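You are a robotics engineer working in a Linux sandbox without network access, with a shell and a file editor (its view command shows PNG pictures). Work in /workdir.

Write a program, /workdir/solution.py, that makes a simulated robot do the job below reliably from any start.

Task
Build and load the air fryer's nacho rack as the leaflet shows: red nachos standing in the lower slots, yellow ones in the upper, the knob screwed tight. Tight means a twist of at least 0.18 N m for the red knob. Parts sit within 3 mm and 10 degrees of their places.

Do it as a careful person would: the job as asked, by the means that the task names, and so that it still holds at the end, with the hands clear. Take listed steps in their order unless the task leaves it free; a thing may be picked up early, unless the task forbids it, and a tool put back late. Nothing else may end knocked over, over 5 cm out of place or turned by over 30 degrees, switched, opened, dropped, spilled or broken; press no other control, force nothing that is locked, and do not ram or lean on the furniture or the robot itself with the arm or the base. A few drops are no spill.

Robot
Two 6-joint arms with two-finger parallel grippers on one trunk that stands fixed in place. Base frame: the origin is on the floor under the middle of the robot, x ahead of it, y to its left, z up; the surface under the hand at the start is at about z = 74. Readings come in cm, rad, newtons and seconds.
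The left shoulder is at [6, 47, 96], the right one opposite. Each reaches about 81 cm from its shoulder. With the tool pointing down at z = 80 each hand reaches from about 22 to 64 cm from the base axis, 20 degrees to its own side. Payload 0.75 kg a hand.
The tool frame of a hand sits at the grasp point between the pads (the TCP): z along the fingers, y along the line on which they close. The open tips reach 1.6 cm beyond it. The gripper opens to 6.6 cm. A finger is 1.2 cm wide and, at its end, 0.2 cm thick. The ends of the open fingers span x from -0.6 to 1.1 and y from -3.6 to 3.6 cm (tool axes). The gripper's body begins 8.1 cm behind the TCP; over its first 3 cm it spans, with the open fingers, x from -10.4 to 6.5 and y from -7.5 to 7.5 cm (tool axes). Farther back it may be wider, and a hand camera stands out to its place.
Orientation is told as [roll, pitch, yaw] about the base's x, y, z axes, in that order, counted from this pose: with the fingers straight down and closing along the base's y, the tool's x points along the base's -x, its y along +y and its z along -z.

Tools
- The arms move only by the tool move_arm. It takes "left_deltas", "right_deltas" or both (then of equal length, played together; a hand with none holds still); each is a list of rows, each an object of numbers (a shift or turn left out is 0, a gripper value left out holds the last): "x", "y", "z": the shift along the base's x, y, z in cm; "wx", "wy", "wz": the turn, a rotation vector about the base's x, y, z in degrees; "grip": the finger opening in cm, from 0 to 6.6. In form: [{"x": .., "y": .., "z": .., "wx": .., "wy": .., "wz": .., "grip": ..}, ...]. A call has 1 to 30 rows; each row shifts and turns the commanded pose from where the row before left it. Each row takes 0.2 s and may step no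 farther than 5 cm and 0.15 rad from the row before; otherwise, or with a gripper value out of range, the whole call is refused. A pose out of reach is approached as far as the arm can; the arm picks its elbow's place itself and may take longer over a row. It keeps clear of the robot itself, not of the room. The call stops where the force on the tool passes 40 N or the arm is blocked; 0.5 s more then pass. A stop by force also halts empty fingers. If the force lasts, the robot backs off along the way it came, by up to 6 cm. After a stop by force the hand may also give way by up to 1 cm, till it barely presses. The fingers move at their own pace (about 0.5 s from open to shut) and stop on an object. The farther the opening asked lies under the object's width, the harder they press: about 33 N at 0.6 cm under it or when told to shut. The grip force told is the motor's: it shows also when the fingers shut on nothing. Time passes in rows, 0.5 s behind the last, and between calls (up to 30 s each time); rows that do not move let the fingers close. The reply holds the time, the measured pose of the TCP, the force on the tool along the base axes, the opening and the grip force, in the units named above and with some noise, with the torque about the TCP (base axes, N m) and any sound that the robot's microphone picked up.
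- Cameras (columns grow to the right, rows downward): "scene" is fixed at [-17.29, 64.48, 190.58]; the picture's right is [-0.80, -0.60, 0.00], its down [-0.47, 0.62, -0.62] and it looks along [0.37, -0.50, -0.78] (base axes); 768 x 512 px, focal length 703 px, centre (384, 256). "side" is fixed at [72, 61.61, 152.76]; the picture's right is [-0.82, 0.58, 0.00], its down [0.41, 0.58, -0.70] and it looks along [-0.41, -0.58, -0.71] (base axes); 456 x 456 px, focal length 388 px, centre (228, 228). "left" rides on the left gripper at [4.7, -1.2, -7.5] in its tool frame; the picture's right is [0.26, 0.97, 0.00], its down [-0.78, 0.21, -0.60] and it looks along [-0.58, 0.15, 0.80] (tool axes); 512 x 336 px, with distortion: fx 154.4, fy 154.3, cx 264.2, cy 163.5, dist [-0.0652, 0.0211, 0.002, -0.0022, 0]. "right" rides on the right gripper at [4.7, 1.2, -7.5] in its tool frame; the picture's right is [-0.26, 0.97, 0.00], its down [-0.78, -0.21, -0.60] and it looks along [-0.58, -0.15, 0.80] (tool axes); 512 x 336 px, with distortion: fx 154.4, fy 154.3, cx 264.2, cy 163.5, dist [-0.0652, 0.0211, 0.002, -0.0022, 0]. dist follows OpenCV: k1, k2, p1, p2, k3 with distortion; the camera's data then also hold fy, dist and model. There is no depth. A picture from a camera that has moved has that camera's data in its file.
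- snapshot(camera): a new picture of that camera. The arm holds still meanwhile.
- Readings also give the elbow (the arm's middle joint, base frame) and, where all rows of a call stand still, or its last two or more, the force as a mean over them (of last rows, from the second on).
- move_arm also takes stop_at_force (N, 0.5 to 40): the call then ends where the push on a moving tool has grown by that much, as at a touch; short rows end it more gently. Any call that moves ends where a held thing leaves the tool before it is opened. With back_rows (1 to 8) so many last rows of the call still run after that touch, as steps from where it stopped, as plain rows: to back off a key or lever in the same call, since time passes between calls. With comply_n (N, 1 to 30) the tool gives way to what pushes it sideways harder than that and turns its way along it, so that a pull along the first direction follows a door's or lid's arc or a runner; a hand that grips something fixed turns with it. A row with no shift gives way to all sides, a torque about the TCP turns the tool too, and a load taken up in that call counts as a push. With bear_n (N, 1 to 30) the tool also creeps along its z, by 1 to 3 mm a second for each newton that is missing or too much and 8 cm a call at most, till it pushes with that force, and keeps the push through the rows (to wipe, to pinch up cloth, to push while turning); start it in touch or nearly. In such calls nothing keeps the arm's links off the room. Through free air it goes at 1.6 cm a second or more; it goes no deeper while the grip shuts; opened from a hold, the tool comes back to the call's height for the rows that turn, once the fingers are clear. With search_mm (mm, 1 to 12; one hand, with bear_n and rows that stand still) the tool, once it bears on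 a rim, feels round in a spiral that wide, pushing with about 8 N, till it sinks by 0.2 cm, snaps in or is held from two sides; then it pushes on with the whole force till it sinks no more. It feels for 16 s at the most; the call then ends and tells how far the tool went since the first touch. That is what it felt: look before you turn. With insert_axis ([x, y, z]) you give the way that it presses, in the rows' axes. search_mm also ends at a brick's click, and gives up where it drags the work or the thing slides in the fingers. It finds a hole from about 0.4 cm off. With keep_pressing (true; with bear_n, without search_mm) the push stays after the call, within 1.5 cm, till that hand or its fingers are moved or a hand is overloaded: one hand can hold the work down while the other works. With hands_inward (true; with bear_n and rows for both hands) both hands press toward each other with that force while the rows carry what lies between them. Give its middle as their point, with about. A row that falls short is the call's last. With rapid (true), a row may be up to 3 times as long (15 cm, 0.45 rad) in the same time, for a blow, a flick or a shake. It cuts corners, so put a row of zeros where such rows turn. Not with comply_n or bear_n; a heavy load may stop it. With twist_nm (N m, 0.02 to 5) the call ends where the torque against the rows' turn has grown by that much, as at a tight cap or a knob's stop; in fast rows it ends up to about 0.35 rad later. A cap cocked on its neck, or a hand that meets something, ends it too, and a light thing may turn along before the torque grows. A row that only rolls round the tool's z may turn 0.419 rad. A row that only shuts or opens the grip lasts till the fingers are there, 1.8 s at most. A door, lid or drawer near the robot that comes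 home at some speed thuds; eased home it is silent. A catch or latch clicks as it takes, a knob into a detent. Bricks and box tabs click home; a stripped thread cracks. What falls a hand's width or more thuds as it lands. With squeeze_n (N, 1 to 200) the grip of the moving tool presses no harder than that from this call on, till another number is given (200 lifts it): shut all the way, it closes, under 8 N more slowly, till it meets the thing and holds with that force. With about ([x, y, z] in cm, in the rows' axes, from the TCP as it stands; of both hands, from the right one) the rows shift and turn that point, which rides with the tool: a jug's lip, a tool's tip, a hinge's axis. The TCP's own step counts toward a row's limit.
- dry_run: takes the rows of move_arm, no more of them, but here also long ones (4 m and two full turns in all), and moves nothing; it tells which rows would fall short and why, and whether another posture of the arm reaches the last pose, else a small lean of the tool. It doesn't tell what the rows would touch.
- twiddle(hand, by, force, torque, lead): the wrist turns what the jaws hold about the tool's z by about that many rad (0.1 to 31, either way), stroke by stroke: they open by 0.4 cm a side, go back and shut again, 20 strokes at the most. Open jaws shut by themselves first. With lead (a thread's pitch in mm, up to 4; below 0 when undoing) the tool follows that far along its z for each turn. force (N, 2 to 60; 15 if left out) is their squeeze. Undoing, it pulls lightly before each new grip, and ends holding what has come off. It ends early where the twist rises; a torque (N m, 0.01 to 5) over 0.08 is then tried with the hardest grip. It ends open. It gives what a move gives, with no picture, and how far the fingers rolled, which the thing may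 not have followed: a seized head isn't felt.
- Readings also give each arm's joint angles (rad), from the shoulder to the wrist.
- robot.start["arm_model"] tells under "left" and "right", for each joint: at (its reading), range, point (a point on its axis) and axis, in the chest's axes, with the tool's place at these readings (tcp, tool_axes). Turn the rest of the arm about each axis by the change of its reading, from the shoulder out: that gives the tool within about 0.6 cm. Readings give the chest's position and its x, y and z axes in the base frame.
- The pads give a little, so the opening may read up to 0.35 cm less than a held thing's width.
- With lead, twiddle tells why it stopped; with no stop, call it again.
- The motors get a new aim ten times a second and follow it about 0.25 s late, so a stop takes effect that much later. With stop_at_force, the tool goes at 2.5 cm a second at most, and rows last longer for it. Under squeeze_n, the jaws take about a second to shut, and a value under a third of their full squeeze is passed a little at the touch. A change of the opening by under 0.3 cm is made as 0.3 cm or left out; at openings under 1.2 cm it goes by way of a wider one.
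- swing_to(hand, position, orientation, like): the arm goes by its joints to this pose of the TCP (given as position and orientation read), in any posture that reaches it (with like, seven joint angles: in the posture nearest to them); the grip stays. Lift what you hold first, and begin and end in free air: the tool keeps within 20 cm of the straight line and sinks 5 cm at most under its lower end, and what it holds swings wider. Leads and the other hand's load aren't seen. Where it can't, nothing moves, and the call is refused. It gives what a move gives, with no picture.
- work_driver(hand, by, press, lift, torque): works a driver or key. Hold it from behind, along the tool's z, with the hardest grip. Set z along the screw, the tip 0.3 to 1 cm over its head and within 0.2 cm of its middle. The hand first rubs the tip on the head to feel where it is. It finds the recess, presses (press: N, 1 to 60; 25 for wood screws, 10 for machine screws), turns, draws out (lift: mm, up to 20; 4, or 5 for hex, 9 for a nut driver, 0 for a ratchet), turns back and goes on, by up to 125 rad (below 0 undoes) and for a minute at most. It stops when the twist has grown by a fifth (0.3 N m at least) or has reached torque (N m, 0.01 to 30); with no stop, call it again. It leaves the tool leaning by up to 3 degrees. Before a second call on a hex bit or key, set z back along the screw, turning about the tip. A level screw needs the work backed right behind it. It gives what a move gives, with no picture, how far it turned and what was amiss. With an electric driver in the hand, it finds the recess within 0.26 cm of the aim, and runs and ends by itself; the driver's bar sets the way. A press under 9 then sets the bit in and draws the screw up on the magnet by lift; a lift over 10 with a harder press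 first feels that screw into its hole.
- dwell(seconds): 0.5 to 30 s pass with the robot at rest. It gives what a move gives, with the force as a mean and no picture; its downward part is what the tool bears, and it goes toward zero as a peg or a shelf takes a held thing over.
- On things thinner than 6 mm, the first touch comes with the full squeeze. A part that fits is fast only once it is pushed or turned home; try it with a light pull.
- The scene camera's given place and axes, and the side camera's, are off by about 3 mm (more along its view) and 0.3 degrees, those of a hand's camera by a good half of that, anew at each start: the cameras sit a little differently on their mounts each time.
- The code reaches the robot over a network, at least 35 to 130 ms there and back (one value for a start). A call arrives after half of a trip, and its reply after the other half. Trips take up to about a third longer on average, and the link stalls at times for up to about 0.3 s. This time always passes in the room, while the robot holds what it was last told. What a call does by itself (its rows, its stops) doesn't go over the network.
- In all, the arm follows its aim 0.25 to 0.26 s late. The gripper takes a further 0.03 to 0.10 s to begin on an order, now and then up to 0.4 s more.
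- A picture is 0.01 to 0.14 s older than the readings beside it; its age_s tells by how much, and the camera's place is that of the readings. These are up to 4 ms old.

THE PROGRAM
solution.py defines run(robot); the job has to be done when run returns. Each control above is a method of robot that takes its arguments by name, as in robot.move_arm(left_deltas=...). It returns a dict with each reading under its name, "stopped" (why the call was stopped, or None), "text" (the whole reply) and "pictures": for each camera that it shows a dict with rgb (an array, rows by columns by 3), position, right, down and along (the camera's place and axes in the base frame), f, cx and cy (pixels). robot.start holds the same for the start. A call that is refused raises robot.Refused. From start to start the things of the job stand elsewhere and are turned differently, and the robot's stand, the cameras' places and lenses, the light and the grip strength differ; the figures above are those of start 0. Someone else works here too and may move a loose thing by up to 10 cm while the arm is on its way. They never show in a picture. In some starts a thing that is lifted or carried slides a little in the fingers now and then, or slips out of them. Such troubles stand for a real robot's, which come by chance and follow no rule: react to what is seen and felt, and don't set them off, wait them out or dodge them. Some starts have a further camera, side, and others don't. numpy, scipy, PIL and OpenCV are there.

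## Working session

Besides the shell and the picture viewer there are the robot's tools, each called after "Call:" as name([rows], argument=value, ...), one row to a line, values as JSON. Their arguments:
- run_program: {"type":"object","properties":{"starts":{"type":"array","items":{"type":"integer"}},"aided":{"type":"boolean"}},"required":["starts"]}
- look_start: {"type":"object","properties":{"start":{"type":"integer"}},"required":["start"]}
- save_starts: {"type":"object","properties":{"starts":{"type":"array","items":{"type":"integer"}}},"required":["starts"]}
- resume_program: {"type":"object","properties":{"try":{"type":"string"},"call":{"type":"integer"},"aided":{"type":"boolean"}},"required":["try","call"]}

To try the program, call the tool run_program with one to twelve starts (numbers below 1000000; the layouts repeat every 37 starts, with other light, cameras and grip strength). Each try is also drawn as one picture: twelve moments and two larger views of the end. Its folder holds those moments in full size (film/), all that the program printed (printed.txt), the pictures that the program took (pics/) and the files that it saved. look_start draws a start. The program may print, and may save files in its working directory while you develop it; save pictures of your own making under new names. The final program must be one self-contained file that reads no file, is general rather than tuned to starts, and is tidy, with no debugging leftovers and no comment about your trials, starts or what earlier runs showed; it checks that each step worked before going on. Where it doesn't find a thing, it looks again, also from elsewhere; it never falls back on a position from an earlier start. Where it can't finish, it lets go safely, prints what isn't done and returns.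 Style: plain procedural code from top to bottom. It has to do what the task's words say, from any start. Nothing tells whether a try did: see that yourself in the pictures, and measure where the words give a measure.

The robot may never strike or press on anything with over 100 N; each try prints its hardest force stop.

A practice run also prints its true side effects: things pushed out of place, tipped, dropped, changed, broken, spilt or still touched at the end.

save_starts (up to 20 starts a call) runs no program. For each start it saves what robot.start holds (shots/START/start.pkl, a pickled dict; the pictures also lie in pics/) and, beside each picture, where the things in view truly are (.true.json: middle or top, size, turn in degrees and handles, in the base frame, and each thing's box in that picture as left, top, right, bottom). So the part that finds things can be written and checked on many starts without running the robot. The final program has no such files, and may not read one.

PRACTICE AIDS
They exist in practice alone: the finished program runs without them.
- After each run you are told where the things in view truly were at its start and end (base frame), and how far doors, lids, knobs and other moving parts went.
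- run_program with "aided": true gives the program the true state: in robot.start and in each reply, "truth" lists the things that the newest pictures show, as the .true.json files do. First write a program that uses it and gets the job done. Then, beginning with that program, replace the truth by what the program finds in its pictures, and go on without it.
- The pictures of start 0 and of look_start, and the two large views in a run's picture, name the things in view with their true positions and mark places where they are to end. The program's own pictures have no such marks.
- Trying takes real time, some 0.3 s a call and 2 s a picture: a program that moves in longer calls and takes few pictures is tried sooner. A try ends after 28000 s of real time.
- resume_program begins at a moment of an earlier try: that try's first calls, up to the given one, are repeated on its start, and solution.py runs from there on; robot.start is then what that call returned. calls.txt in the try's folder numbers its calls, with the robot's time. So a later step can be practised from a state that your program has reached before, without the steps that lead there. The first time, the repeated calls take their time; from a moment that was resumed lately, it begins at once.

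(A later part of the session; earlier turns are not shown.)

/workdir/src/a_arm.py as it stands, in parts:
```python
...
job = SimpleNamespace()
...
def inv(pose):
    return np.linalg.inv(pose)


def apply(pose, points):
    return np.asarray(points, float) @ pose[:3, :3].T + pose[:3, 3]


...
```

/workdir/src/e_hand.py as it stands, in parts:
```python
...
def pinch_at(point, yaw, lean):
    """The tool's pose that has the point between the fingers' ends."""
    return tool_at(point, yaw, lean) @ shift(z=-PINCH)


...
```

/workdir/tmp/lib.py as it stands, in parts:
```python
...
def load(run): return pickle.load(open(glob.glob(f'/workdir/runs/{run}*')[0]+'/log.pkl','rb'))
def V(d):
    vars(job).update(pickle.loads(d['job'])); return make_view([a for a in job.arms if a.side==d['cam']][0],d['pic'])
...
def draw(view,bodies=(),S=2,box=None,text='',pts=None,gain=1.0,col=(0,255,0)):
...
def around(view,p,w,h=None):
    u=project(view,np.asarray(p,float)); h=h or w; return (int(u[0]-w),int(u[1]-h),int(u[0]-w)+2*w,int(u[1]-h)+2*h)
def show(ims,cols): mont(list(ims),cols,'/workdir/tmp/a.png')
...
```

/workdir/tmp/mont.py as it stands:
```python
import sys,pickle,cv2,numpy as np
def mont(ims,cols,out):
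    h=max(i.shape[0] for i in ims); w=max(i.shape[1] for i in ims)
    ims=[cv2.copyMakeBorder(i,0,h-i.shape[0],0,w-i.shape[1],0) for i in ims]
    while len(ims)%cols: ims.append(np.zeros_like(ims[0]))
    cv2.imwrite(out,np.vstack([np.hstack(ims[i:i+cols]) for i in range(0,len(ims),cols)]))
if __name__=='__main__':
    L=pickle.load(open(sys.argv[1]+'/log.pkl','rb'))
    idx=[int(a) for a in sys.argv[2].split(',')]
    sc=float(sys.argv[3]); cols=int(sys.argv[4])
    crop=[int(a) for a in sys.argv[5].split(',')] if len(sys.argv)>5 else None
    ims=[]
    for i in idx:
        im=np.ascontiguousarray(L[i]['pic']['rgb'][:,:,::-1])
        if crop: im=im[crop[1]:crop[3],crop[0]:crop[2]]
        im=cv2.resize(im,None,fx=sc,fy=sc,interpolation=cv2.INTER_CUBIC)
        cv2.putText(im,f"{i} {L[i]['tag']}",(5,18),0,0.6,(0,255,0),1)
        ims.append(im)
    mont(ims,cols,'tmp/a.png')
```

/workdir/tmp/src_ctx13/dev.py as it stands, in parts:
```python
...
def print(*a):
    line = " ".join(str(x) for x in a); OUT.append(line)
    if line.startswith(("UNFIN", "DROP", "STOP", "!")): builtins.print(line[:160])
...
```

```bash
cd /workdir && grep -n "knob\|wiggle" runs/059_start261/out.txt | head -40; awk '/^knob right/{f=1} f{print; n++} n>40{exit}' runs/059_start261/out.txt | cut -c1-200; for d in runs/05[69]_*; do echo $d $(grep "knob rests" $d/out.txt) $(grep "^stroke" $d/out.txt | wc -l) $(grep "knob over seat" $d/out.txt); done
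```

```text
143:  refit knob [ 55.33 -23.23  74.    -0.     0.    -1.98] 0.96 23
144:  refit knob [ 55.31 -23.24  74.    -0.     0.    21.39] 0.83 20
145:  refit knob [ 55.06 -23.22  74.    -0.     0.     2.35] 0.7 14
146:  refit knob [ 55.07 -23.22  74.     0.     0.    17.  ] 0.55 11
147:  refit knob [ 55.23 -23.16  74.     0.    -0.    -4.45] 0.75 15
148:  refit knob [ 55.36 -23.14  74.     0.    -0.    17.5 ] 0.8 16
149:  refit knob [ 55.27 -23.08  74.     0.     0.     0.4 ] 0.9 18
150:  refit knob [ 55.27 -23.09  74.     0.    -0.    17.89] 0.85 17
848:  refit knob [ 55.19 -23.08  74.     0.     0.     1.99] 0.96 26
849:  refit knob [ 55.19 -23.1   74.    -0.     0.    19.75] 0.81 22
850:knob right 2.6
851:  refit knob [ 55.16 -23.12  74.01   0.     0.     4.01] 0.69 33
857:  refit knob [ 34.7   -3.91  85.98   0.35   0.25 -41.49] 0.41 11
868:wiggle 813 0.12 [-1.1 -0.5  7.5  0.1 -0.1 -0.1] [ -9.3 -10.   13.2]
869:wiggle 814 0.2 [-0.9 -0.3  7.5 -0.1  0.  -0.4] [-10.8 -11.5  14.9]
870:wiggle 815 0.3 [-0.8 -0.2  7.4 -0.2  0.2 -0.4] [-14.8 -17.    9.8]
871:wiggle 816 0.4 [-0.6  0.   7.2  0.2  0.  -0.6] [-4.  -2.9 13.3]
873:  refit knob [ 35.12  -6.11  85.46  -3.39  -0.54 -38.08] 0.52 15
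891:UNFINISHED the knob fell and was not found 879
892:Not done: knob, yellow nachos, stands back in place; the knob fell and was not found.
knob right 2.6
  refit knob [ 55.16 -23.12  74.01   0.     0.     4.01] 0.69 33
  lower 797 0.2 [ 0.9  1.3  8.1  0.  -0.4 -0.3] [4.1 2.4 4.6] 4.7
  lower 798 0.6 [-0.4  0.4  3.5  0.3 -0.2 -0.2] [3.4 2.7 5.4] 4.7
  lower 799 0.35 [ 0.4 -1.  -0.5 -0.1  0.1  0.3] [-18.8  -9.3   3.2] 4.7
  lower 800 -0.05 [ 0.7 -0.6 -1.3 -0.2  0.3  0.1] [-18.  -10.1   3.2] 4.7
  took 2.66 [ 1.4  0.3 -1.6  0.  -0.  -0.1]
  refit knob [ 34.7   -3.91  85.98   0.35   0.25 -41.49] 0.41 11
  in hand [-0.08 -0.02 -0.01  0.01 -0.22 -0.55]
  lower 805 0.5 [ 0.1 -0.8 11.2 -0.1 -0.2 -0.2] [2.4 3.1 4.7] 2.6
  lower 806 0.5 [-1.5 -0.6  7.6 -0.2  0.2  0.2] [1.2 1.5 7.4] 2.6
  lower 807 0.2 [-0.7  0.1  7.3  0.2  0.2  0. ] [-1.3 -1.9  7.9] 2.6
  lower 808 0.5 [ 1.   2.   2.1  0.4 -0.3  0. ] [0.4 3.2 4.7] 2.6
  lower 809 0.2 [ 0.4  1.5  1.5  0.4 -0.2  0.1] [ 8.2 14.9 13.4] 2.6
  lower 810 0.15 [-0.9  0.2  0.   0.1  0.1 -0.2] [0.3 4.6 7.7] 2.59
  lower 811 0.25 [-0.7  0.3  8.2  0.1  0.1  0.1] [ 2.   7.5 15.4] 2.59
  lower 812 0.25 [-1.1 -0.6  7.5 -0.   0.   0.1] [ 0.5  7.2 18.2] 2.59
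  lower 813 0.25 [-1.1 -0.5  7.5  0.1 -0.1 -0.1] [ -9.3 -10.   13.2] 2.59
wiggle 813 0.12 [-1.1 -0.5  7.5  0.1 -0.1 -0.1] [ -9.3 -10.   13.2]
wiggle 814 0.2 [-0.9 -0.3  7.5 -0.1  0.  -0.4] [-10.8 -11.5  14.9]
wiggle 815 0.3 [-0.8 -0.2  7.4 -0.2  0.2 -0.4] [-14.8 -17.    9.8]
wiggle 816 0.4 [-0.6  0.   7.2  0.2  0.  -0.6] [-4.  -2.9 13.3]
STOPPED 820 stopped in row 6 (right hand): the force on the tool passed its limit 
  refit knob [ 35.12  -6.11  85.46  -3.39  -0.54 -38.08] 0.52 15
  in hand [-0.1  -0.16 -0.09  0.64 -0.31 -0.21]
  lower 822 0.2 [ -3.9   4.7 114.1   0.1   0.   -0.3] [-19.5 -11.2  -1.9] 2.58
  lower 823 0.5 [  0.9  -1.1 108.6  -0.3   0.1   0.4] [-15.   -7.9   1.5] 2.58
  lower 824 0.5 [  0.3  -1.2 101.5  -0.2  -0.   -0.1] [5.9 2.3 4.2] 2.58
  lower 825 0.5 [-0.   0.2 98.5  0.3 -0.1 -0.3] [4.6 1.9 4.8] 2.59
  lower 826 0.5 [-0.5 -1.2 91.7 -0.2  0.2  0.4] [-14.1  -6.9   1.1] 2.59
  lower 827 0.5 [ 1.  -0.2 90.3  0.  -0.1 -0.2] [ 1.3 -0.7  7.5] 2.59
  lower 828 0.5 [ 1.4 -0.2 89.7  0.2 -0.7 -0.2] [14.3  5.9 15.4] 2.59
posture 838 [(2, 8), (4, 14), (81, 11), (82, 11), (80, 10), (79, 17), (79, 19), (78, 20), (80, 14), (78, 15), (80, 12), (74, 16), (79, 23), (82, 21), (80, 15), (77, 13), (77, 14), (80, 9), (178, 15), 
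posture 843 [(1, 10), (2, 15), (81, 10), (81, 8), (83, 7), (81, 11), (81, 12), (79, 19), (80, 4), (80, 8), (80, 7), (80, 10), (80, 5), (80, 16), (78, 11), (80, 9), (80, 8), (79, 7), (179, 9), (179, 10
posture 847 [(2, 11), (2, 7), (81, 11), (80, 11), (80, 15), (81, 16), (80, 12), (83, 17), (78, 19), (72, 20), (78, 14), (82, 12), (75, 17), (80, 14), (80, 17), (82, 16), (76, 17), (82, 9), (180, 16), 
posture 853 [(3, 7), (1, 7), (81, 7), (81, 4), (81, 6), (80, 5), (80, 6), (80, 7), (81, 4), (82, 6), (80, 7), (80, 6), (80, 7), (81, 4), (80, 5), (80, 5), (79, 2), (79, 8), (179, 6), (180, 3)] [ 51.38
posture 857 [(2, 15), (2, 13), (78, 12), (84, 18), (83, 23), (81, 26), (82, 13), (79, 22), (78, 12), (76, 14), (80, 15), (77, 17), (80, 16), (76, 21), (81, 24), (79, 13), (78, 20), (75, 22), (178, 12)
posture 861 [(1, 7), (2, 8), (78, 9), (77, 12), (80, 5), (81, 6), (79, 9), (79, 10), (79, 6), (80, 3), (80, 3), (79, 8), (80, 9), (80, 5), (79, 5), (80, 5), (79, 7), (79, 4), (180, 8), (179, 7)] [ 56.
posture 871 [(1, 11), (3, 12), (80, 6), (79, 10), (73, 16), (79, 9), (81, 8), (78, 9), (80, 11), (80, 2), (81, 13), (79, 10), (81, 8), (79, 5), (79, 9), (79, 14), (80, 5), (78, 6), (179, 8), (175, 11)
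posture 875 [(3, 14), (2, 10), (77, 17), (79, 18), (81, 21), (80, 25), (81, 10), (82, 15), (81, 16), (81, 11), (79, 11), (78, 13), (81, 18), (76, 10), (81, 16), (82, 15), (84, 16), (82, 16), (177, 18)
posture 879 [(1, 6), (1, 7), (80, 6), (79, 8), (79, 7), (77, 7), (78, 14), (76, 15), (80, 4), (80, 3), (79, 4), (80, 9), (79, 7), (80, 3), (79, 5), (80, 6), (80, 3), (80, 4), (179, 4), (180, 7)] [ 56.
runs/056_start222 knob rests [ 2.5 0. 0.5 -0.2 -0.4 -0.8] 9 knob over seat -0.038290259597895115
runs/056_start226 knob rests [ 0.2 -0.2 1. 0.6 -0.2 -0.1] 9 knob over seat 0.011511380160959206
runs/056_start229 knob rests [ 0.1 -1.5 -0. -0.1 0.4 0. ] 9 knob over seat 0.031963021220652976
runs/056_start231 knob rests [-1.2 -0.8 0.3 -0.1 0.1 0.1] 9 knob over seat -0.05208455774076448
runs/056_start234 knob rests [-0.4 -1.5 0.5 -0.1 0.3 -0. ] 9 knob over seat -0.03697321804211562
runs/056_start237 knob rests [-0.6 -0.2 1.2 -0.2 0. 0. ] 9 knob over seat -0.013726292982420674
runs/056_start238 knob rests [-1. 0.5 0.4 0.3 0.6 0.1] 9 knob over seat 0.0023234567676038154
runs/056_start241 knob rests [-1.1 1.2 0. 0.6 0.6 -0. ] 9 knob over seat -0.09423412454249025
runs/056_start245 knob rests [ 0.1 0.5 0.4 -0. 0. 0.2] 9 knob over seat -0.08746940371259804
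runs/056_start249 knob rests [ 0.8 0.5 0.7 0.2 -0.2 0.1] 9 knob over seat 0.0358413959700723
runs/056_start252 knob rests [-0.3 1. -0.2 0.3 -0.3 0.3] 9 knob over seat -0.06648257264891733
runs/056_start255 knob rests [-0.8 0.5 1. -0.3 0.2 0. ] 9 knob over seat 0.0334950414621229
runs/059_start259 knob rests [ 0.7 -0.5 0.7 0.2 -0.1 -0.1] 9 knob over seat -0.027608601252817166
runs/059_start261 0
runs/059_start262 knob rests [-0.2 0.3 0.6 0.4 0.2 -0.4] 9 knob over seat 0.05222931699434774
runs/059_start264 knob rests [-1.7 2.2 0.3 0.5 0.2 -0.6] 9 knob over seat -0.018689279382948953
runs/059_start265 knob rests [-0.8 0. 0.5 -0.1 0.1 -0. ] 9 knob over seat -0.03158248861883273
runs/059_start269 knob rests [-1. -0.2 0.9 0. 0.4 0.4] 9 knob over seat 0.02578845947454589
runs/059_start270 knob rests [ 1.3 -0.3 0.6 -0.1 -0.3 -0.1] 7 knob over seat 0.005487938110212198
runs/059_start272 knob rests [ 0.5 0.4 0.1 -0.4 0. 0.2] 9 knob over seat -0.054222221640992885
runs/059_start273 knob rests [-1.7 1. 0.4 0.5 0.3 -0.3] 9 knob over seat -0.027015203825834888
runs/059_start275 knob rests [-0.5 0.1 0.1 0.2 0.2 0.1] 9 knob over seat -0.030349043476215698
runs/059_start276 knob rests [ 0.4 -1. 0.7 -0.3 -0.5 0.4] 9 knob over seat -0.03045275671984804
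runs/059_start277 knob rests [-1.2 -1.9 -0.1 -0. 0.6 -0.5] 9 knob over seat -0.04842747704406669
```

```bash
cd /workdir && ls runs/059_start261 runs/059_start261/pics | head -30
```

```text
runs/059_start261:
calls.txt
drives.pkl
film
film.png
log.pkl
marks.pkl
mov.pkl
out.txt
pics
printed.txt
solution.py

runs/059_start261/pics:
000_left.json
000_left.png
000_right.json
000_right.png
000_scene.json
000_scene.png
000_side.json
000_side.png
002_left.json
002_left.png
005_left.json
005_left.png
007_left.json
007_left.png
010_left.json
010_left.png
```

```bash
cd /workdir && ls runs/059_start261/pics | sed -n '/^79\|^80\|^82/p'; ls tmp/*.py | tr '\n' ' '; sed -n 1,80p tmp/lib.py
```

```text
793_right.json
793_right.png
796_right.json
796_right.png
798_right.json
798_right.png
800_right.json
800_right.png
802_right.json
802_right.png
806_left.json
806_left.png
808_left.json
808_left.png
823_left.json
823_left.png
tmp/an1.py tmp/an10.py tmp/an2.py tmp/an3.py tmp/an4.py tmp/an5.py tmp/an6.py tmp/an7.py tmp/an8.py tmp/an9.py tmp/blob.py tmp/cam.py tmp/chk.py tmp/e1.py tmp/e100.py tmp/e110.py tmp/e111.py tmp/e112.py tmp/e2.py tmp/e3.py tmp/e4.py tmp/e40.py tmp/e5.py tmp/e6.py tmp/e7.py tmp/e8.py tmp/e90.py tmp/e91.py tmp/e92.py tmp/e93.py tmp/ed.py tmp/fr.py tmp/fr2.py tmp/full.py tmp/judge.py tmp/kin.py tmp/kin_part.py tmp/lay.py tmp/lib.py tmp/mj.py tmp/mont.py tmp/mv.py tmp/p1.py tmp/p2.py tmp/p3.py tmp/p4.py tmp/plt.py tmp/q1.py tmp/res.py tmp/rk.py tmp/t1.py tmp/t10.py tmp/t11.py tmp/t12.py tmp/t13.py tmp/t14.py tmp/t15.py tmp/t16.py tmp/t17.py tmp/t18.py tmp/t19.py tmp/t2.py tmp/t20.py tmp/t3.py tmp/t30.py tmp/t31.py tmp/t32.py tmp/t33.py tmp/t34.py tmp/t35.py tmp/t36.py tmp/t37.py tmp/t38.py tmp/t39.py tmp/t4.py tmp/t40.py tmp/t41.py tmp/t42.py tmp/t43.py tmp/t44.py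 tmp/t45.py tmp/t5.py tmp/t6.py tmp/t7.py tmp/t8.py tmp/t9.py tmp/ts.py tmp/u1.py tmp/u2.py tmp/u3.py tmp/u4.py tmp/u5.py tmp/u6.py tmp/v1.py tmp/v2.py tmp/v3.py tmp/v4.py tmp/v5.py tmp/v6.py import sys,glob,pickle,json; sys.path.insert(0,'/workdir/tmp')
for _f in sorted(glob.glob('/workdir/src/[a-z]_*.py')): exec(compile(open(_f).read(),_f,'exec'))
from mont import mont
np.set_printoptions(precision=2,suppress=True,linewidth=160)
job.table=74.0; VERBOSE=False
def load(run): return pickle.load(open(glob.glob(f'/workdir/runs/{run}*')[0]+'/log.pkl','rb'))
def V(d):
    vars(job).update(pickle.loads(d['job'])); return make_view([a for a in job.arms if a.side==d['cam']][0],d['pic'])
def six(p): return np.r_[p[:3, 3], turn_of(turn(z=-yaw_of(p)) @ p)[:2] / DEG, yaw_of(p) / DEG]
def draw(view,bodies=(),S=2,box=None,text='',pts=None,gain=1.0,col=(0,255,0)):
    x0,y0,x1,y1=box if box is not None else (0,0,view.rgb.shape[1],view.rgb.shape[0])
    M=np.float32([[S,0,(.5-x0)*S-.5],[0,S,(.5-y0)*S-.5]])
    im=cv2.warpAffine(np.clip(view.rgb[...,::-1]*gain,0,255).astype(np.uint8),M,(int((x1-x0)*S),int((y1-y0)*S)),flags=cv2.INTER_CUBIC)
    P=[outline(view,b,2.0)[0] for b in bodies]+([np.asarray(pts)] if pts is not None else [])
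    for p in P:
        for q in (project(view,p)-(x0,y0)+.5)*S-.5:
            if abs(q).max()<5000: cv2.circle(im,(int(round(q[0])),int(round(q[1]))),1 if S>3 else 0,col,-1)
    cv2.putText(im,text,(3,12),0,.45,(0,255,255)); return im
def around(view,p,w,h=None):
    u=project(view,np.asarray(p,float)); h=h or w; return (int(u[0]-w),int(u[1]-h),int(u[0]-w)+2*w,int(u[1]-h)+2*h)
def show(ims,cols): mont(list(ims),cols,'/workdir/tmp/a.png')
def start_arms(s):
    st=pickle.load(open(f'/workdir/shots/{s}/start.pkl','rb')); job.arms=[new_arm(h,st) for h in ('left','right')]; take(st); return st
def fitdims(views,paint,make,x0,widths=(6,4,3,2,1.5,1.5)):
    x=np.array(x0,float); ims=[np.where(v.clear,gaussian_filter(paint(v),.6),np.nan) for v in views]
    for w in widths:
        E=[find_edges(v,im,make(x),w) for v,im in zip(views,ims)]
        def res(x):
            o=[]
            for v,(P,px,n,_) in zip(views,E):
                if not len(px): continue
                best=np.full(len(px),1e9)
                for b in make(x):
                    C=project(v,outline(v,b,0.5)[0]).astype(np.float32)
                    d=np.array([cv2.pointPolygonTest(C,(float(a),float(c)),True) for a,c in px]); best=np.where(abs(d)<abs(best),d,best)
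                o.append(best)
            return np.concatenate(o)
        r=least_squares(res,x,loss='cauchy',f_scale=w/4,diff_step=None,x_scale=1,jac=lambda x:np.array([(res(x+e*.01)-res(x-e*.01))/.02 for e in np.eye(len(x))]).T,max_nfev=8); x=r.x
    return x,np.median(abs(r.fun))
PAL=np.array([(0,0,0),(255,130,40),(60,140,200),(0,0,255),(70,70,70),(220,220,220)],np.uint8)
def topim(views,mid,half=50,z=75,S=2): return cv2.resize(PAL[top_view(views,mid,half,z)[1][::-1,::-1]],None,fx=S,fy=S,interpolation=0)
```

```bash
cd /workdir && cat src/b_see.py src/c_cal.py
```

```text
# ---------------------------------------------------------------- pictures

UNSEEN, BLUE, WOOD, RED, DARK, GREY = range(6)
CELL = 0.4
TABLE_COLOUR = np.array([128.0, 147.0, 168.0])
FINGER = np.array([(x, y, z) for x, z, thick in ((0.75, 1.7, 0.4), (-0.7, 1.7, 0.4), (1.1, -0.5, 1.2), (1.7, -3.0, 3.4),
                                                  (2.2, -6.0, 3.6), (-2.2, -6.5, 3.6)) for y in (-0.03, thick)])


def camera_pose(picture):
    pose = shift(*picture["position"])
    pose[:3, :3] = Rotation.from_matrix(np.array([picture[k] for k in ("right", "down", "along")]).T).as_matrix()
    return pose


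def project(view, points):
    local = apply(inv(view.pose), points)
    depth = np.maximum(local[..., 2], 0.05)
    x, y = np.clip(local[..., 0] / depth, -3, 3), np.clip(local[..., 1] / depth, -3, 3)
    k1, k2, p1, p2, k3 = view.dist
    r = x * x + y * y
    g = 1 + r * (k1 + r * (k2 + r * k3))
    x, y = x * g + 2 * p1 * x * y + p2 * (r + 2 * x * x), y * g + p1 * (r + 2 * y * y) + 2 * p2 * x * y
    return np.stack([x, y], -1) * view.focal + view.centre


def outline(view, body, spacing=2.5):
    """Points round the silhouette of a convex body, and the silhouette's direction at each."""
    local = apply(inv(view.pose), body)
    flat = local[:, :2] / np.maximum(local[:, 2:], 0.05)
    corners = body[cv2.convexHull(flat.astype(np.float32), returnPoints=False).ravel()]
    sides = np.roll(corners, -1, 0) - corners
    pixels = project(view, corners)
    run = np.r_[0, np.cumsum(np.linalg.norm(np.roll(pixels, -1, 0) - pixels, axis=1) + 1e-9)]
    count = int(np.clip(run[-1] / spacing, 20, 240))
    at = np.interp((np.arange(count) + 0.5) / count * run[-1], run, np.arange(len(run)))
    k = at.astype(int)
    return corners[k] + sides[k] * (at - k)[:, None], sides[k] / np.linalg.norm(sides[k], axis=1)[:, None]


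def cover(view, body):
    """The pixels that a convex body hides."""
    mask = np.zeros(view.rgb.shape[:2], np.uint8)
    cv2.fillPoly(mask, [np.rint(project(view, outline(view, body)[0])).astype(np.int32)], 1)
    return mask > 0


def grow(mask, cells):
    size = 2 * cells + 1
    return cv2.dilate(mask.astype(np.uint8), cv2.getStructuringElement(cv2.MORPH_ELLIPSE, (size, size))) > 0


def table_tint(picture):
    """The gains that give the table, the bluest large thing in the picture, its usual colour."""
    rgb = cv2.GaussianBlur(np.asarray(picture["rgb"], np.float32), (0, 0), 2).reshape(-1, 3)
    rgb = rgb[rgb[:, 1] > 85]
    blueness = np.log(rgb[:, 2] + 1) - np.log(rgb[:, 0] + 1)
    return TABLE_COLOUR / np.median(rgb[blueness > np.percentile(blueness, 96) - 0.1], 0)


def make_view(arm, picture):
    """A picture of a hand's camera, with balanced colours and the camera's true pose."""
    rgb = np.asarray(picture["rgb"])
    view = SimpleNamespace(rgb=(rgb * arm.tint).astype(np.float32), dist=picture.get("dist", np.zeros(5)),
                           focal=np.array([picture["f"], picture.get("fy", picture["f"])]),
                           centre=np.array([picture["cx"], picture["cy"]]) - 0.5,
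                           q=inverse(arm, camera_pose(picture) @ inv(arm.mount)))
    view.tool = forward(arm, view.q + arm.offsets)
    view.pose = view.tool @ arm.lens
    fingers = [cover(view, apply(view.tool, (FINGER + (0, arm.opening / 2, 0)) * (1, side, 1))) for side in (-1, 1)]
    view.clear = ~grow(fingers[0] | fingers[1], 2)
    return view


def look(arm):
    return make_view(arm, job.robot.snapshot(camera=arm.side)["pictures"][arm.side])


def labels(view):
    """The kind of colour of each pixel."""
    r, g, b = np.moveaxis(cv2.GaussianBlur(view.rgb, (0, 0), 0.7), 2, 0)
    warm = r - b > 12 + 0.2 * r
    return np.select([~view.clear, warm & (r > 1.75 * g), warm, g < 80, b - r > 8 + 0.09 * g, g < 95],
                     [UNSEEN, RED, WOOD, DARK, BLUE, DARK], GREY).astype(np.uint8)


def sample(view, image, points):
    """The image's values at points of the room; NaN where the camera does not see them."""
    pixels = project(view, points).astype(np.float32)
    values = cv2.remap(np.where(view.clear, image, np.nan).astype(np.float32), pixels[..., 0], pixels[..., 1],
                       cv2.INTER_LINEAR, borderValue=np.nan)
    return np.where(apply(inv(view.pose), points)[..., 2] > 0.5, values, np.nan)


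def grid(middle, half, cell, z):
    steps = np.arange(-round(half / cell), round(half / cell) + 1) * cell
    return np.stack(np.broadcast_arrays(middle[0] + steps[:, None], middle[1] + steps, z), -1)


def find_edges(view, image, bodies, width):
    """Where the image rises most steeply on the way out of each body, near its silhouette."""
    points, along = map(np.concatenate, zip(*[outline(view, body) for body in bodies]))
    pixels = project(view, points)
    normals = (project(view, points + 0.01 * along) - pixels)[:, ::-1] * (1, -1)
    normals /= np.linalg.norm(normals, axis=1)[:, None] + 1e-12
    steps = np.arange(-width - 1.5, width + 1.51, 0.25)
    probes = pixels[:, None] + normals[:, None] * steps[:, None]
    profile = map_coordinates(image, [probes[..., 1], probes[..., 0]], order=1, cval=np.nan)
    seen = np.isfinite(profile).all(1)
    rise = np.nan_to_num(profile[:, 8:] - profile[:, :-8])
    steps = steps[4:-4]
    k = 2 + (rise * np.exp(-0.3 * (steps / width) ** 2))[:, 2:-2].argmax(1)
    before, peak, after = (rise[np.arange(len(k)), k + d] for d in (-2, 0, 2))
    found = seen & (peak > 7) & (peak >= np.maximum(before, after))
    offset = steps[k] + 0.25 * (before - after) / np.minimum(before - 2 * peak + after, -1e-6)
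    return points[found], (pixels + normals * offset[:, None])[found], normals[found], seen.sum()


def fit(views, paint, bodies, pose, spread, widths=(6, 3, 2, 1.5)):
    """Fit a thing's pose to its edges in the views.

    paint(view) gives an image that is lower inside the bodies than outside, NaN where it must not
    be used. spread says how far the pose may be off, along and about the thing's own axes.
    Returns the pose, the share of the visible outline that lies on edges, and how many points do.
    """
    images = [np.where(view.clear, gaussian_filter(paint(view), 0.6), np.nan) for view in views]
    spread, change = np.array(spread, float), np.zeros(6)
    for width in widths:
        now = pose @ nudge(change * spread)
        edges = [find_edges(view, image, [apply(now, body) for body in bodies], width)
                 for view, image in zip(views, images)]

        def misses(x):
            moved = pose @ nudge(x * spread) @ inv(now)
            return np.concatenate([((project(view, apply(moved, points)) - pixels) * normals).sum(1)
                                   for view, (points, pixels, normals, _) in zip(views, edges)])

        for _ in range(5):
            miss = misses(change)
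            slope = np.array([misses(change + 1e-4 * e) - miss for e in np.eye(6)]).T / 1e-4
            weight = 1 / (1 + (miss / (0.25 * width)) ** 2) / (0.5 * width) ** 2
            change -= np.linalg.solve(slope.T * weight @ slope + np.eye(6), slope.T @ (weight * miss) + change)
    good = int((abs(misses(change)) < 0.7).sum())
    return pose @ nudge(change * spread), good / max(sum(edge[3] for edge in edges), 1), good


def ring(radius, z, count=40, x=0.0, y=0.0):
    angles = np.arange(count) * 2 * np.pi / count
    return np.c_[x + radius * np.cos(angles), y + radius * np.sin(angles), np.full(count, z)]


def top_view(views, middle, half, z):
    """Colour kinds on a level plane, each cell taken from the camera most nearly above it."""
    points = grid(middle, half, CELL, z)
    kinds, nearest = np.zeros(points.shape[:2], np.uint8), np.full(points.shape[:2], np.inf)
    for view in views:
        pixels = project(view, points).astype(np.float32)
        seen = cv2.remap(labels(view), pixels[..., 0], pixels[..., 1], cv2.INTER_NEAREST)
        distance = apart(points.T, view.pose[:3, 3]).T
        better = (seen != UNSEEN) & (distance < nearest) & (apply(inv(view.pose), points)[..., 2] > 0.5)
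        kinds[better], nearest[better] = seen[better], distance[better]
    return points, kinds


def stand_out(kinds, wanted, outside):
    """For each cell, how well a shape there has the wanted colours and bare table round it.

    outside holds the distance from the shape's rim for the cells round its middle, below 0 within it.
    """
    means = []
    for part, mask in ((outside < 0, np.isin(kinds, wanted)), ((outside > 0.3) & (outside < 2), kinds > BLUE)):
        kernel = (part / part.sum()).astype(np.float32)
        share, total = (cv2.filter2D(m.astype(np.float32), -1, kernel, borderType=cv2.BORDER_CONSTANT)
                        for m in (kinds != UNSEEN, mask))
        means.append(np.where(share > 0.35, total / np.maximum(share, 0.35), np.nan))
    return np.nan_to_num(means[0] - 0.7 * means[1])


def find_discs(views, colours, radius, z, near, within):
    """The places near a point where a disc of those colours stands out from the table, best first."""
    points, kinds = top_view(views, near, within + radius + 2, z)
    score = stand_out(kinds, colours, np.hypot(*grid((0, 0), radius + 2, CELL, 0).T[:2]) - radius)
    score *= apart(points.T, near).T <= within
    found = []
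    while score.max() > 0.33 and len(found) < 30:
        found.append(points[np.unravel_index(score.argmax(), score.shape)])
        score *= apart(points.T, found[-1]).T > radius + 2
    return found


# ---------------------------------------------------------------- the racks

PLATE = 0.27
HOLE_PLACES = [(r * np.cos(a), r * np.sin(a), size) for r, size in ((6.8, 0.733), (4.8, 0.575))
               for a in (22.5 + 45 * np.arange(8)) * DEG]
HOLES = [ring(size, PLATE, 16, x, y) for x, y, size in HOLE_PLACES]


def rack_paint(view):
    return view.rgb[..., 0]


def match_holes(view, pose, within, degrees=22.5):
    """The shift and turn in its plane that best lay a rack's holes on dark spots."""
    cell = 0.15
    points = grid((0, 0), within + 7.5, cell, PLATE)
    image = sample(view, np.log(rack_paint(view) + 20), apply(pose, points))
    seen = np.isfinite(image)

    def blur(size):
        return gaussian_filter(np.nan_to_num(image), size / cell) / (gaussian_filter(seen * 1.0, size / cell) + 1e-6)

    spots = gaussian_filter(np.clip(blur(0.75) - blur(0.3), -0.1, 0.1) * seen, 0.2 / cell)
    middle, span = len(points) // 2, int(within / cell)
    best = (-np.inf, pose)
    for yaw in np.arange(-degrees, degrees, 1.5) * DEG:
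        cells = middle + np.rint(apply(turn(z=yaw), HOLE_PLACES)[:, :2] / cell).astype(int)
        score = sum(spots[i - span:i + span + 1, j - span:j + span + 1] for i, j in cells)
        i, j = np.unravel_index(score.argmax(), score.shape)
        if score[i, j] > best[0]:
            best = score[i, j], pose @ placed((i - span) * cell, (j - span) * cell, 0, yaw)
    return best[1]


def see_rack_freely(view, near):
    """A rack on the table as a camera of unknown tilt sees it, or None."""
    for middle in find_discs([view], [GREY], 8.4, job.table + 0.5, near, 13)[:2]:
        guess = match_holes(view, shift(middle[0], middle[1], job.table), 1.2)
        for yaw in (0, 22.5 * DEG):
            pose, share, count = fit([view], rack_paint, HOLES, guess @ turn(z=yaw), (1, 1, 1, 0.08, 0.08, 0.05),
                                     (4, 3, 2, 1.5))
            if share > 0.55 and count > 50:
                return pose
    return None


def solve_calibration(arm, sights):
    """Fit the joints' offsets and the camera's seat so that all views show the rack in one place."""
    last = forward(arm, sights[-1][0] + arm.offsets) @ arm.lens @ sights[-1][1]
    doubt = np.r_[0.012, 0.015, 0.015, 0.06, 0.06, 0.06, [0.15] * 3, [0.004] * 3, 5, 5, 0.1, 1]

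    def rack(x):
        return placed(last[0, 3] + x[12], last[1, 3] + x[13], job.table + x[14], yaw_of(last) + x[15])

    def errors(x):
        rows = np.array([gap(rack(x), forward(arm, q + x[:6]) @ arm.mount @ nudge(x[6:12]) @ seen)
                         for q, seen in sights])
        rows[:, 5] = wrap(rows[:, 5], 45 * DEG)
        return rows / (0.04, 0.04, 0.05, 0.004, 0.004, 0.002)

    x = doubt * least_squares(lambda u: np.r_[errors(u * doubt).ravel(), u], np.r_[arm.offsets, [0] * 10] / doubt,
                              loss="soft_l1", f_scale=2).x
    arm.offsets, arm.lens = x[:6], arm.mount @ nudge(x[6:12])
    return rack(x), abs(errors(x)).max()


def vantage(arm, target, distance, yaw=None, lean=0.0):
    """A pose within reach from which the camera sees the target, clear of the fingers."""
    facing = bearing(arm.shoulder, target)
    yaw = facing if yaw is None else yaw
    back = shift(0.22 * distance - 4.7, 0, 7.5 - distance)
    outward = abs(wrap(yaw - facing)) < 40 * DEG
    while outward and lean < 45 * DEG and not reaches(arm, tool_at(target, yaw, lean) @ back):
        lean += 2 * DEG
    pose = tool_at(target, yaw, lean) @ back
    while not reaches(arm, pose):
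        pose = shift(*-0.5 * heading(facing)) @ pose
    return pose


CALIBRATION_VIEWS = ((0, 0, 24), (45, 0, 20), (85, 28, 19), (95, 0, 16), (15, 0, 15), (-40, 0, 18), (-85, 28, 19),
                     (-95, 0, 21), (-10, 0, 19))


def calibrate(arm, rack):
    """Look at a rack from many sides, to learn where the hand truly is. Returns the rack's pose."""
    sights = []
    for k in range(3 * len(CALIBRATION_VIEWS)):
        yaw, lean, distance = CALIBRATION_VIEWS[k % len(CALIBRATION_VIEWS)]
        middle = rack[:3, 3]
        travel(arm, vantage(arm, middle, distance, bearing(arm.shoulder, middle) + yaw * DEG, lean * DEG), 6.0, rest=1)
        view = look(arm)
        seen = see_rack_freely(view, middle)
        if seen is None:
            continue
        sights.append((view.q, inv(view.pose) @ seen))
        rack, worst = solve_calibration(arm, sights)
        if worst > 2.5: print('cal', k, six(seen), worst) #DEV
        while worst > 6 and len(sights) > 1:
            sights.pop(0)
            rack, worst = solve_calibration(arm, sights)
        if len(sights) == len(CALIBRATION_VIEWS):
            return rack
    return None
```

```bash
cd /workdir && cat > tmp/t46.py <<'EOF'
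# t46.py RUN... : knob in-hand pictures with the assumed outline
from lib import *
ims=[]
for run in sys.argv[1:]:
    L=load(run)
    for d in L:
        if d['tag'].startswith('look<in_hand') and ('set_knob' in d['tag']):
            v=V(d); knob=job.knob
            held=inv(pinch_at((0,0,knob.pinch),0,0))
            print(run,d['n'],d['tag'])
            ims.append(draw(v,[],S=3,box=around(v,apply(v.tool,(0,0,1.0)),80),text=f"{run} {d['n']}"))
show(ims,3)
EOF
cd tmp && python3 t46.py 059_start261 059_start270 059_start259 059_start262 059_start264
```

```text
Traceback (most recent call last):
  File "/workdir/tmp/t46.py", line 12, in <module>
    show(ims,3)
    ~~~~^^^^^^^
  File "/workdir/tmp/lib.py", line 21, in show
    def show(ims,cols): mont(list(ims),cols,'/workdir/tmp/a.png')
                        ~~~~^^^^^^^^^^^^^^^^^^^^^^^^^^^^^^^^^^^^^
  File "/workdir/tmp/mont.py", line 3, in mont
    h=max(i.shape[0] for i in ims); w=max(i.shape[1] for i in ims)
ValueError: max() iterable argument is empty
```

View /workdir/tmp/a.png

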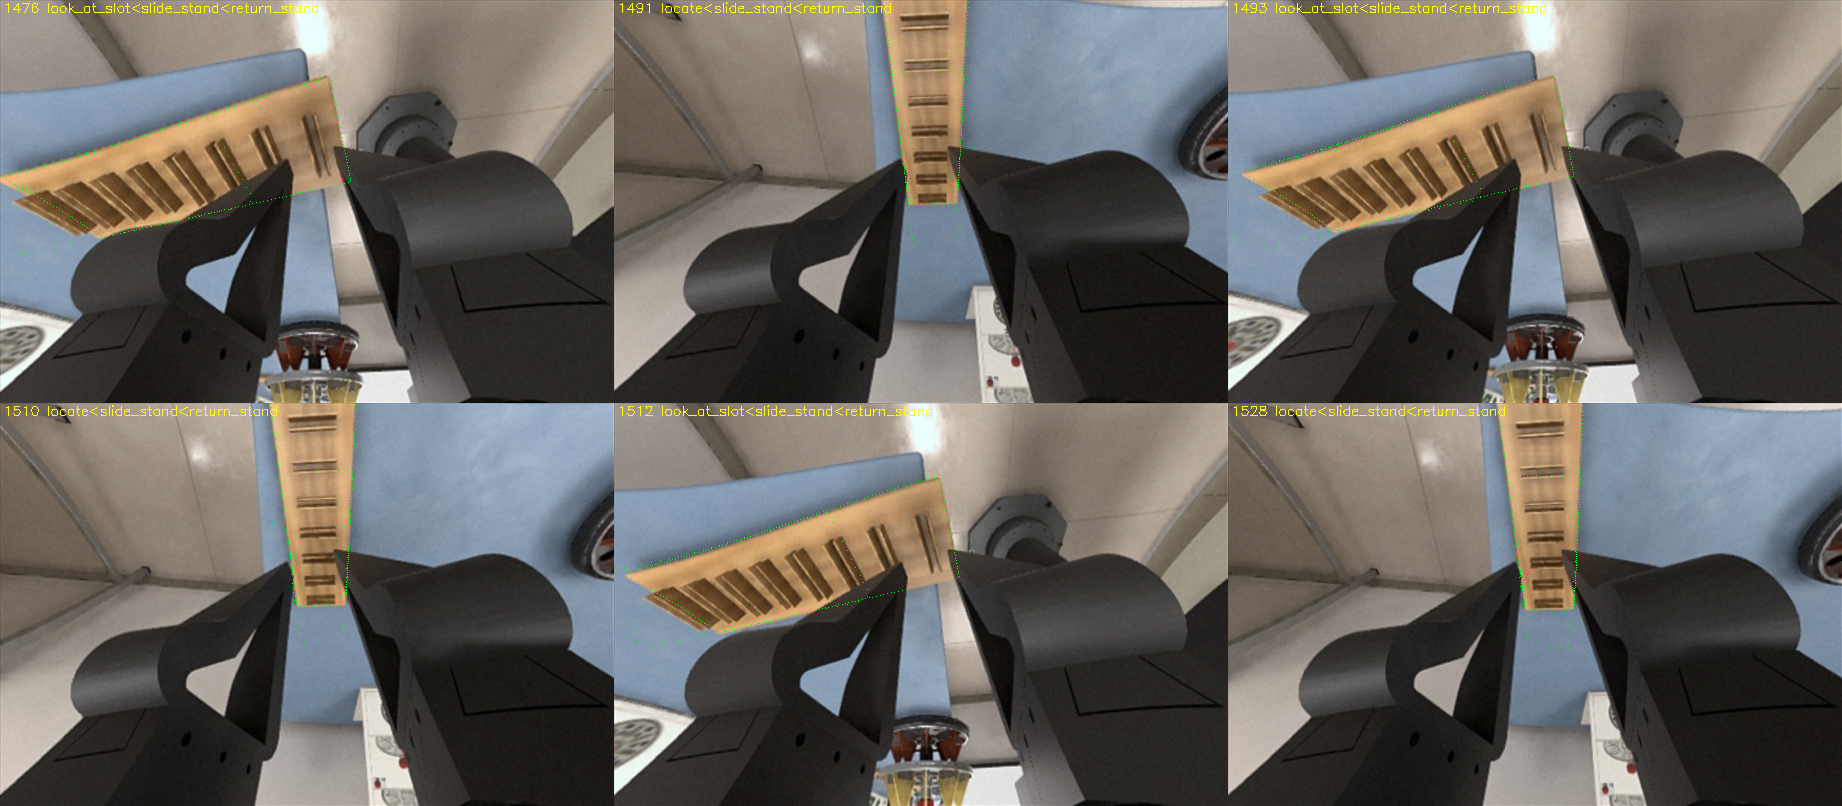

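```bash
cd /workdir/tmp && sed -i "s/d\['tag'\].startswith('look<in_hand')/'in_hand' in d['tag']/" t46.py && python3 t46.py 059_start261 059_start270 059_start259 059_start262 059_start264
```

```text
059_start261 804 in_hand<set_knob<screw_knob
059_start261 821 in_hand<set_down<set_knob
059_start270 813 in_hand<set_knob<screw_knob
059_start259 786 in_hand<set_knob<screw_knob
059_start262 880 in_hand<set_knob<screw_knob
059_start264 805 in_hand<set_knob<screw_knob
```

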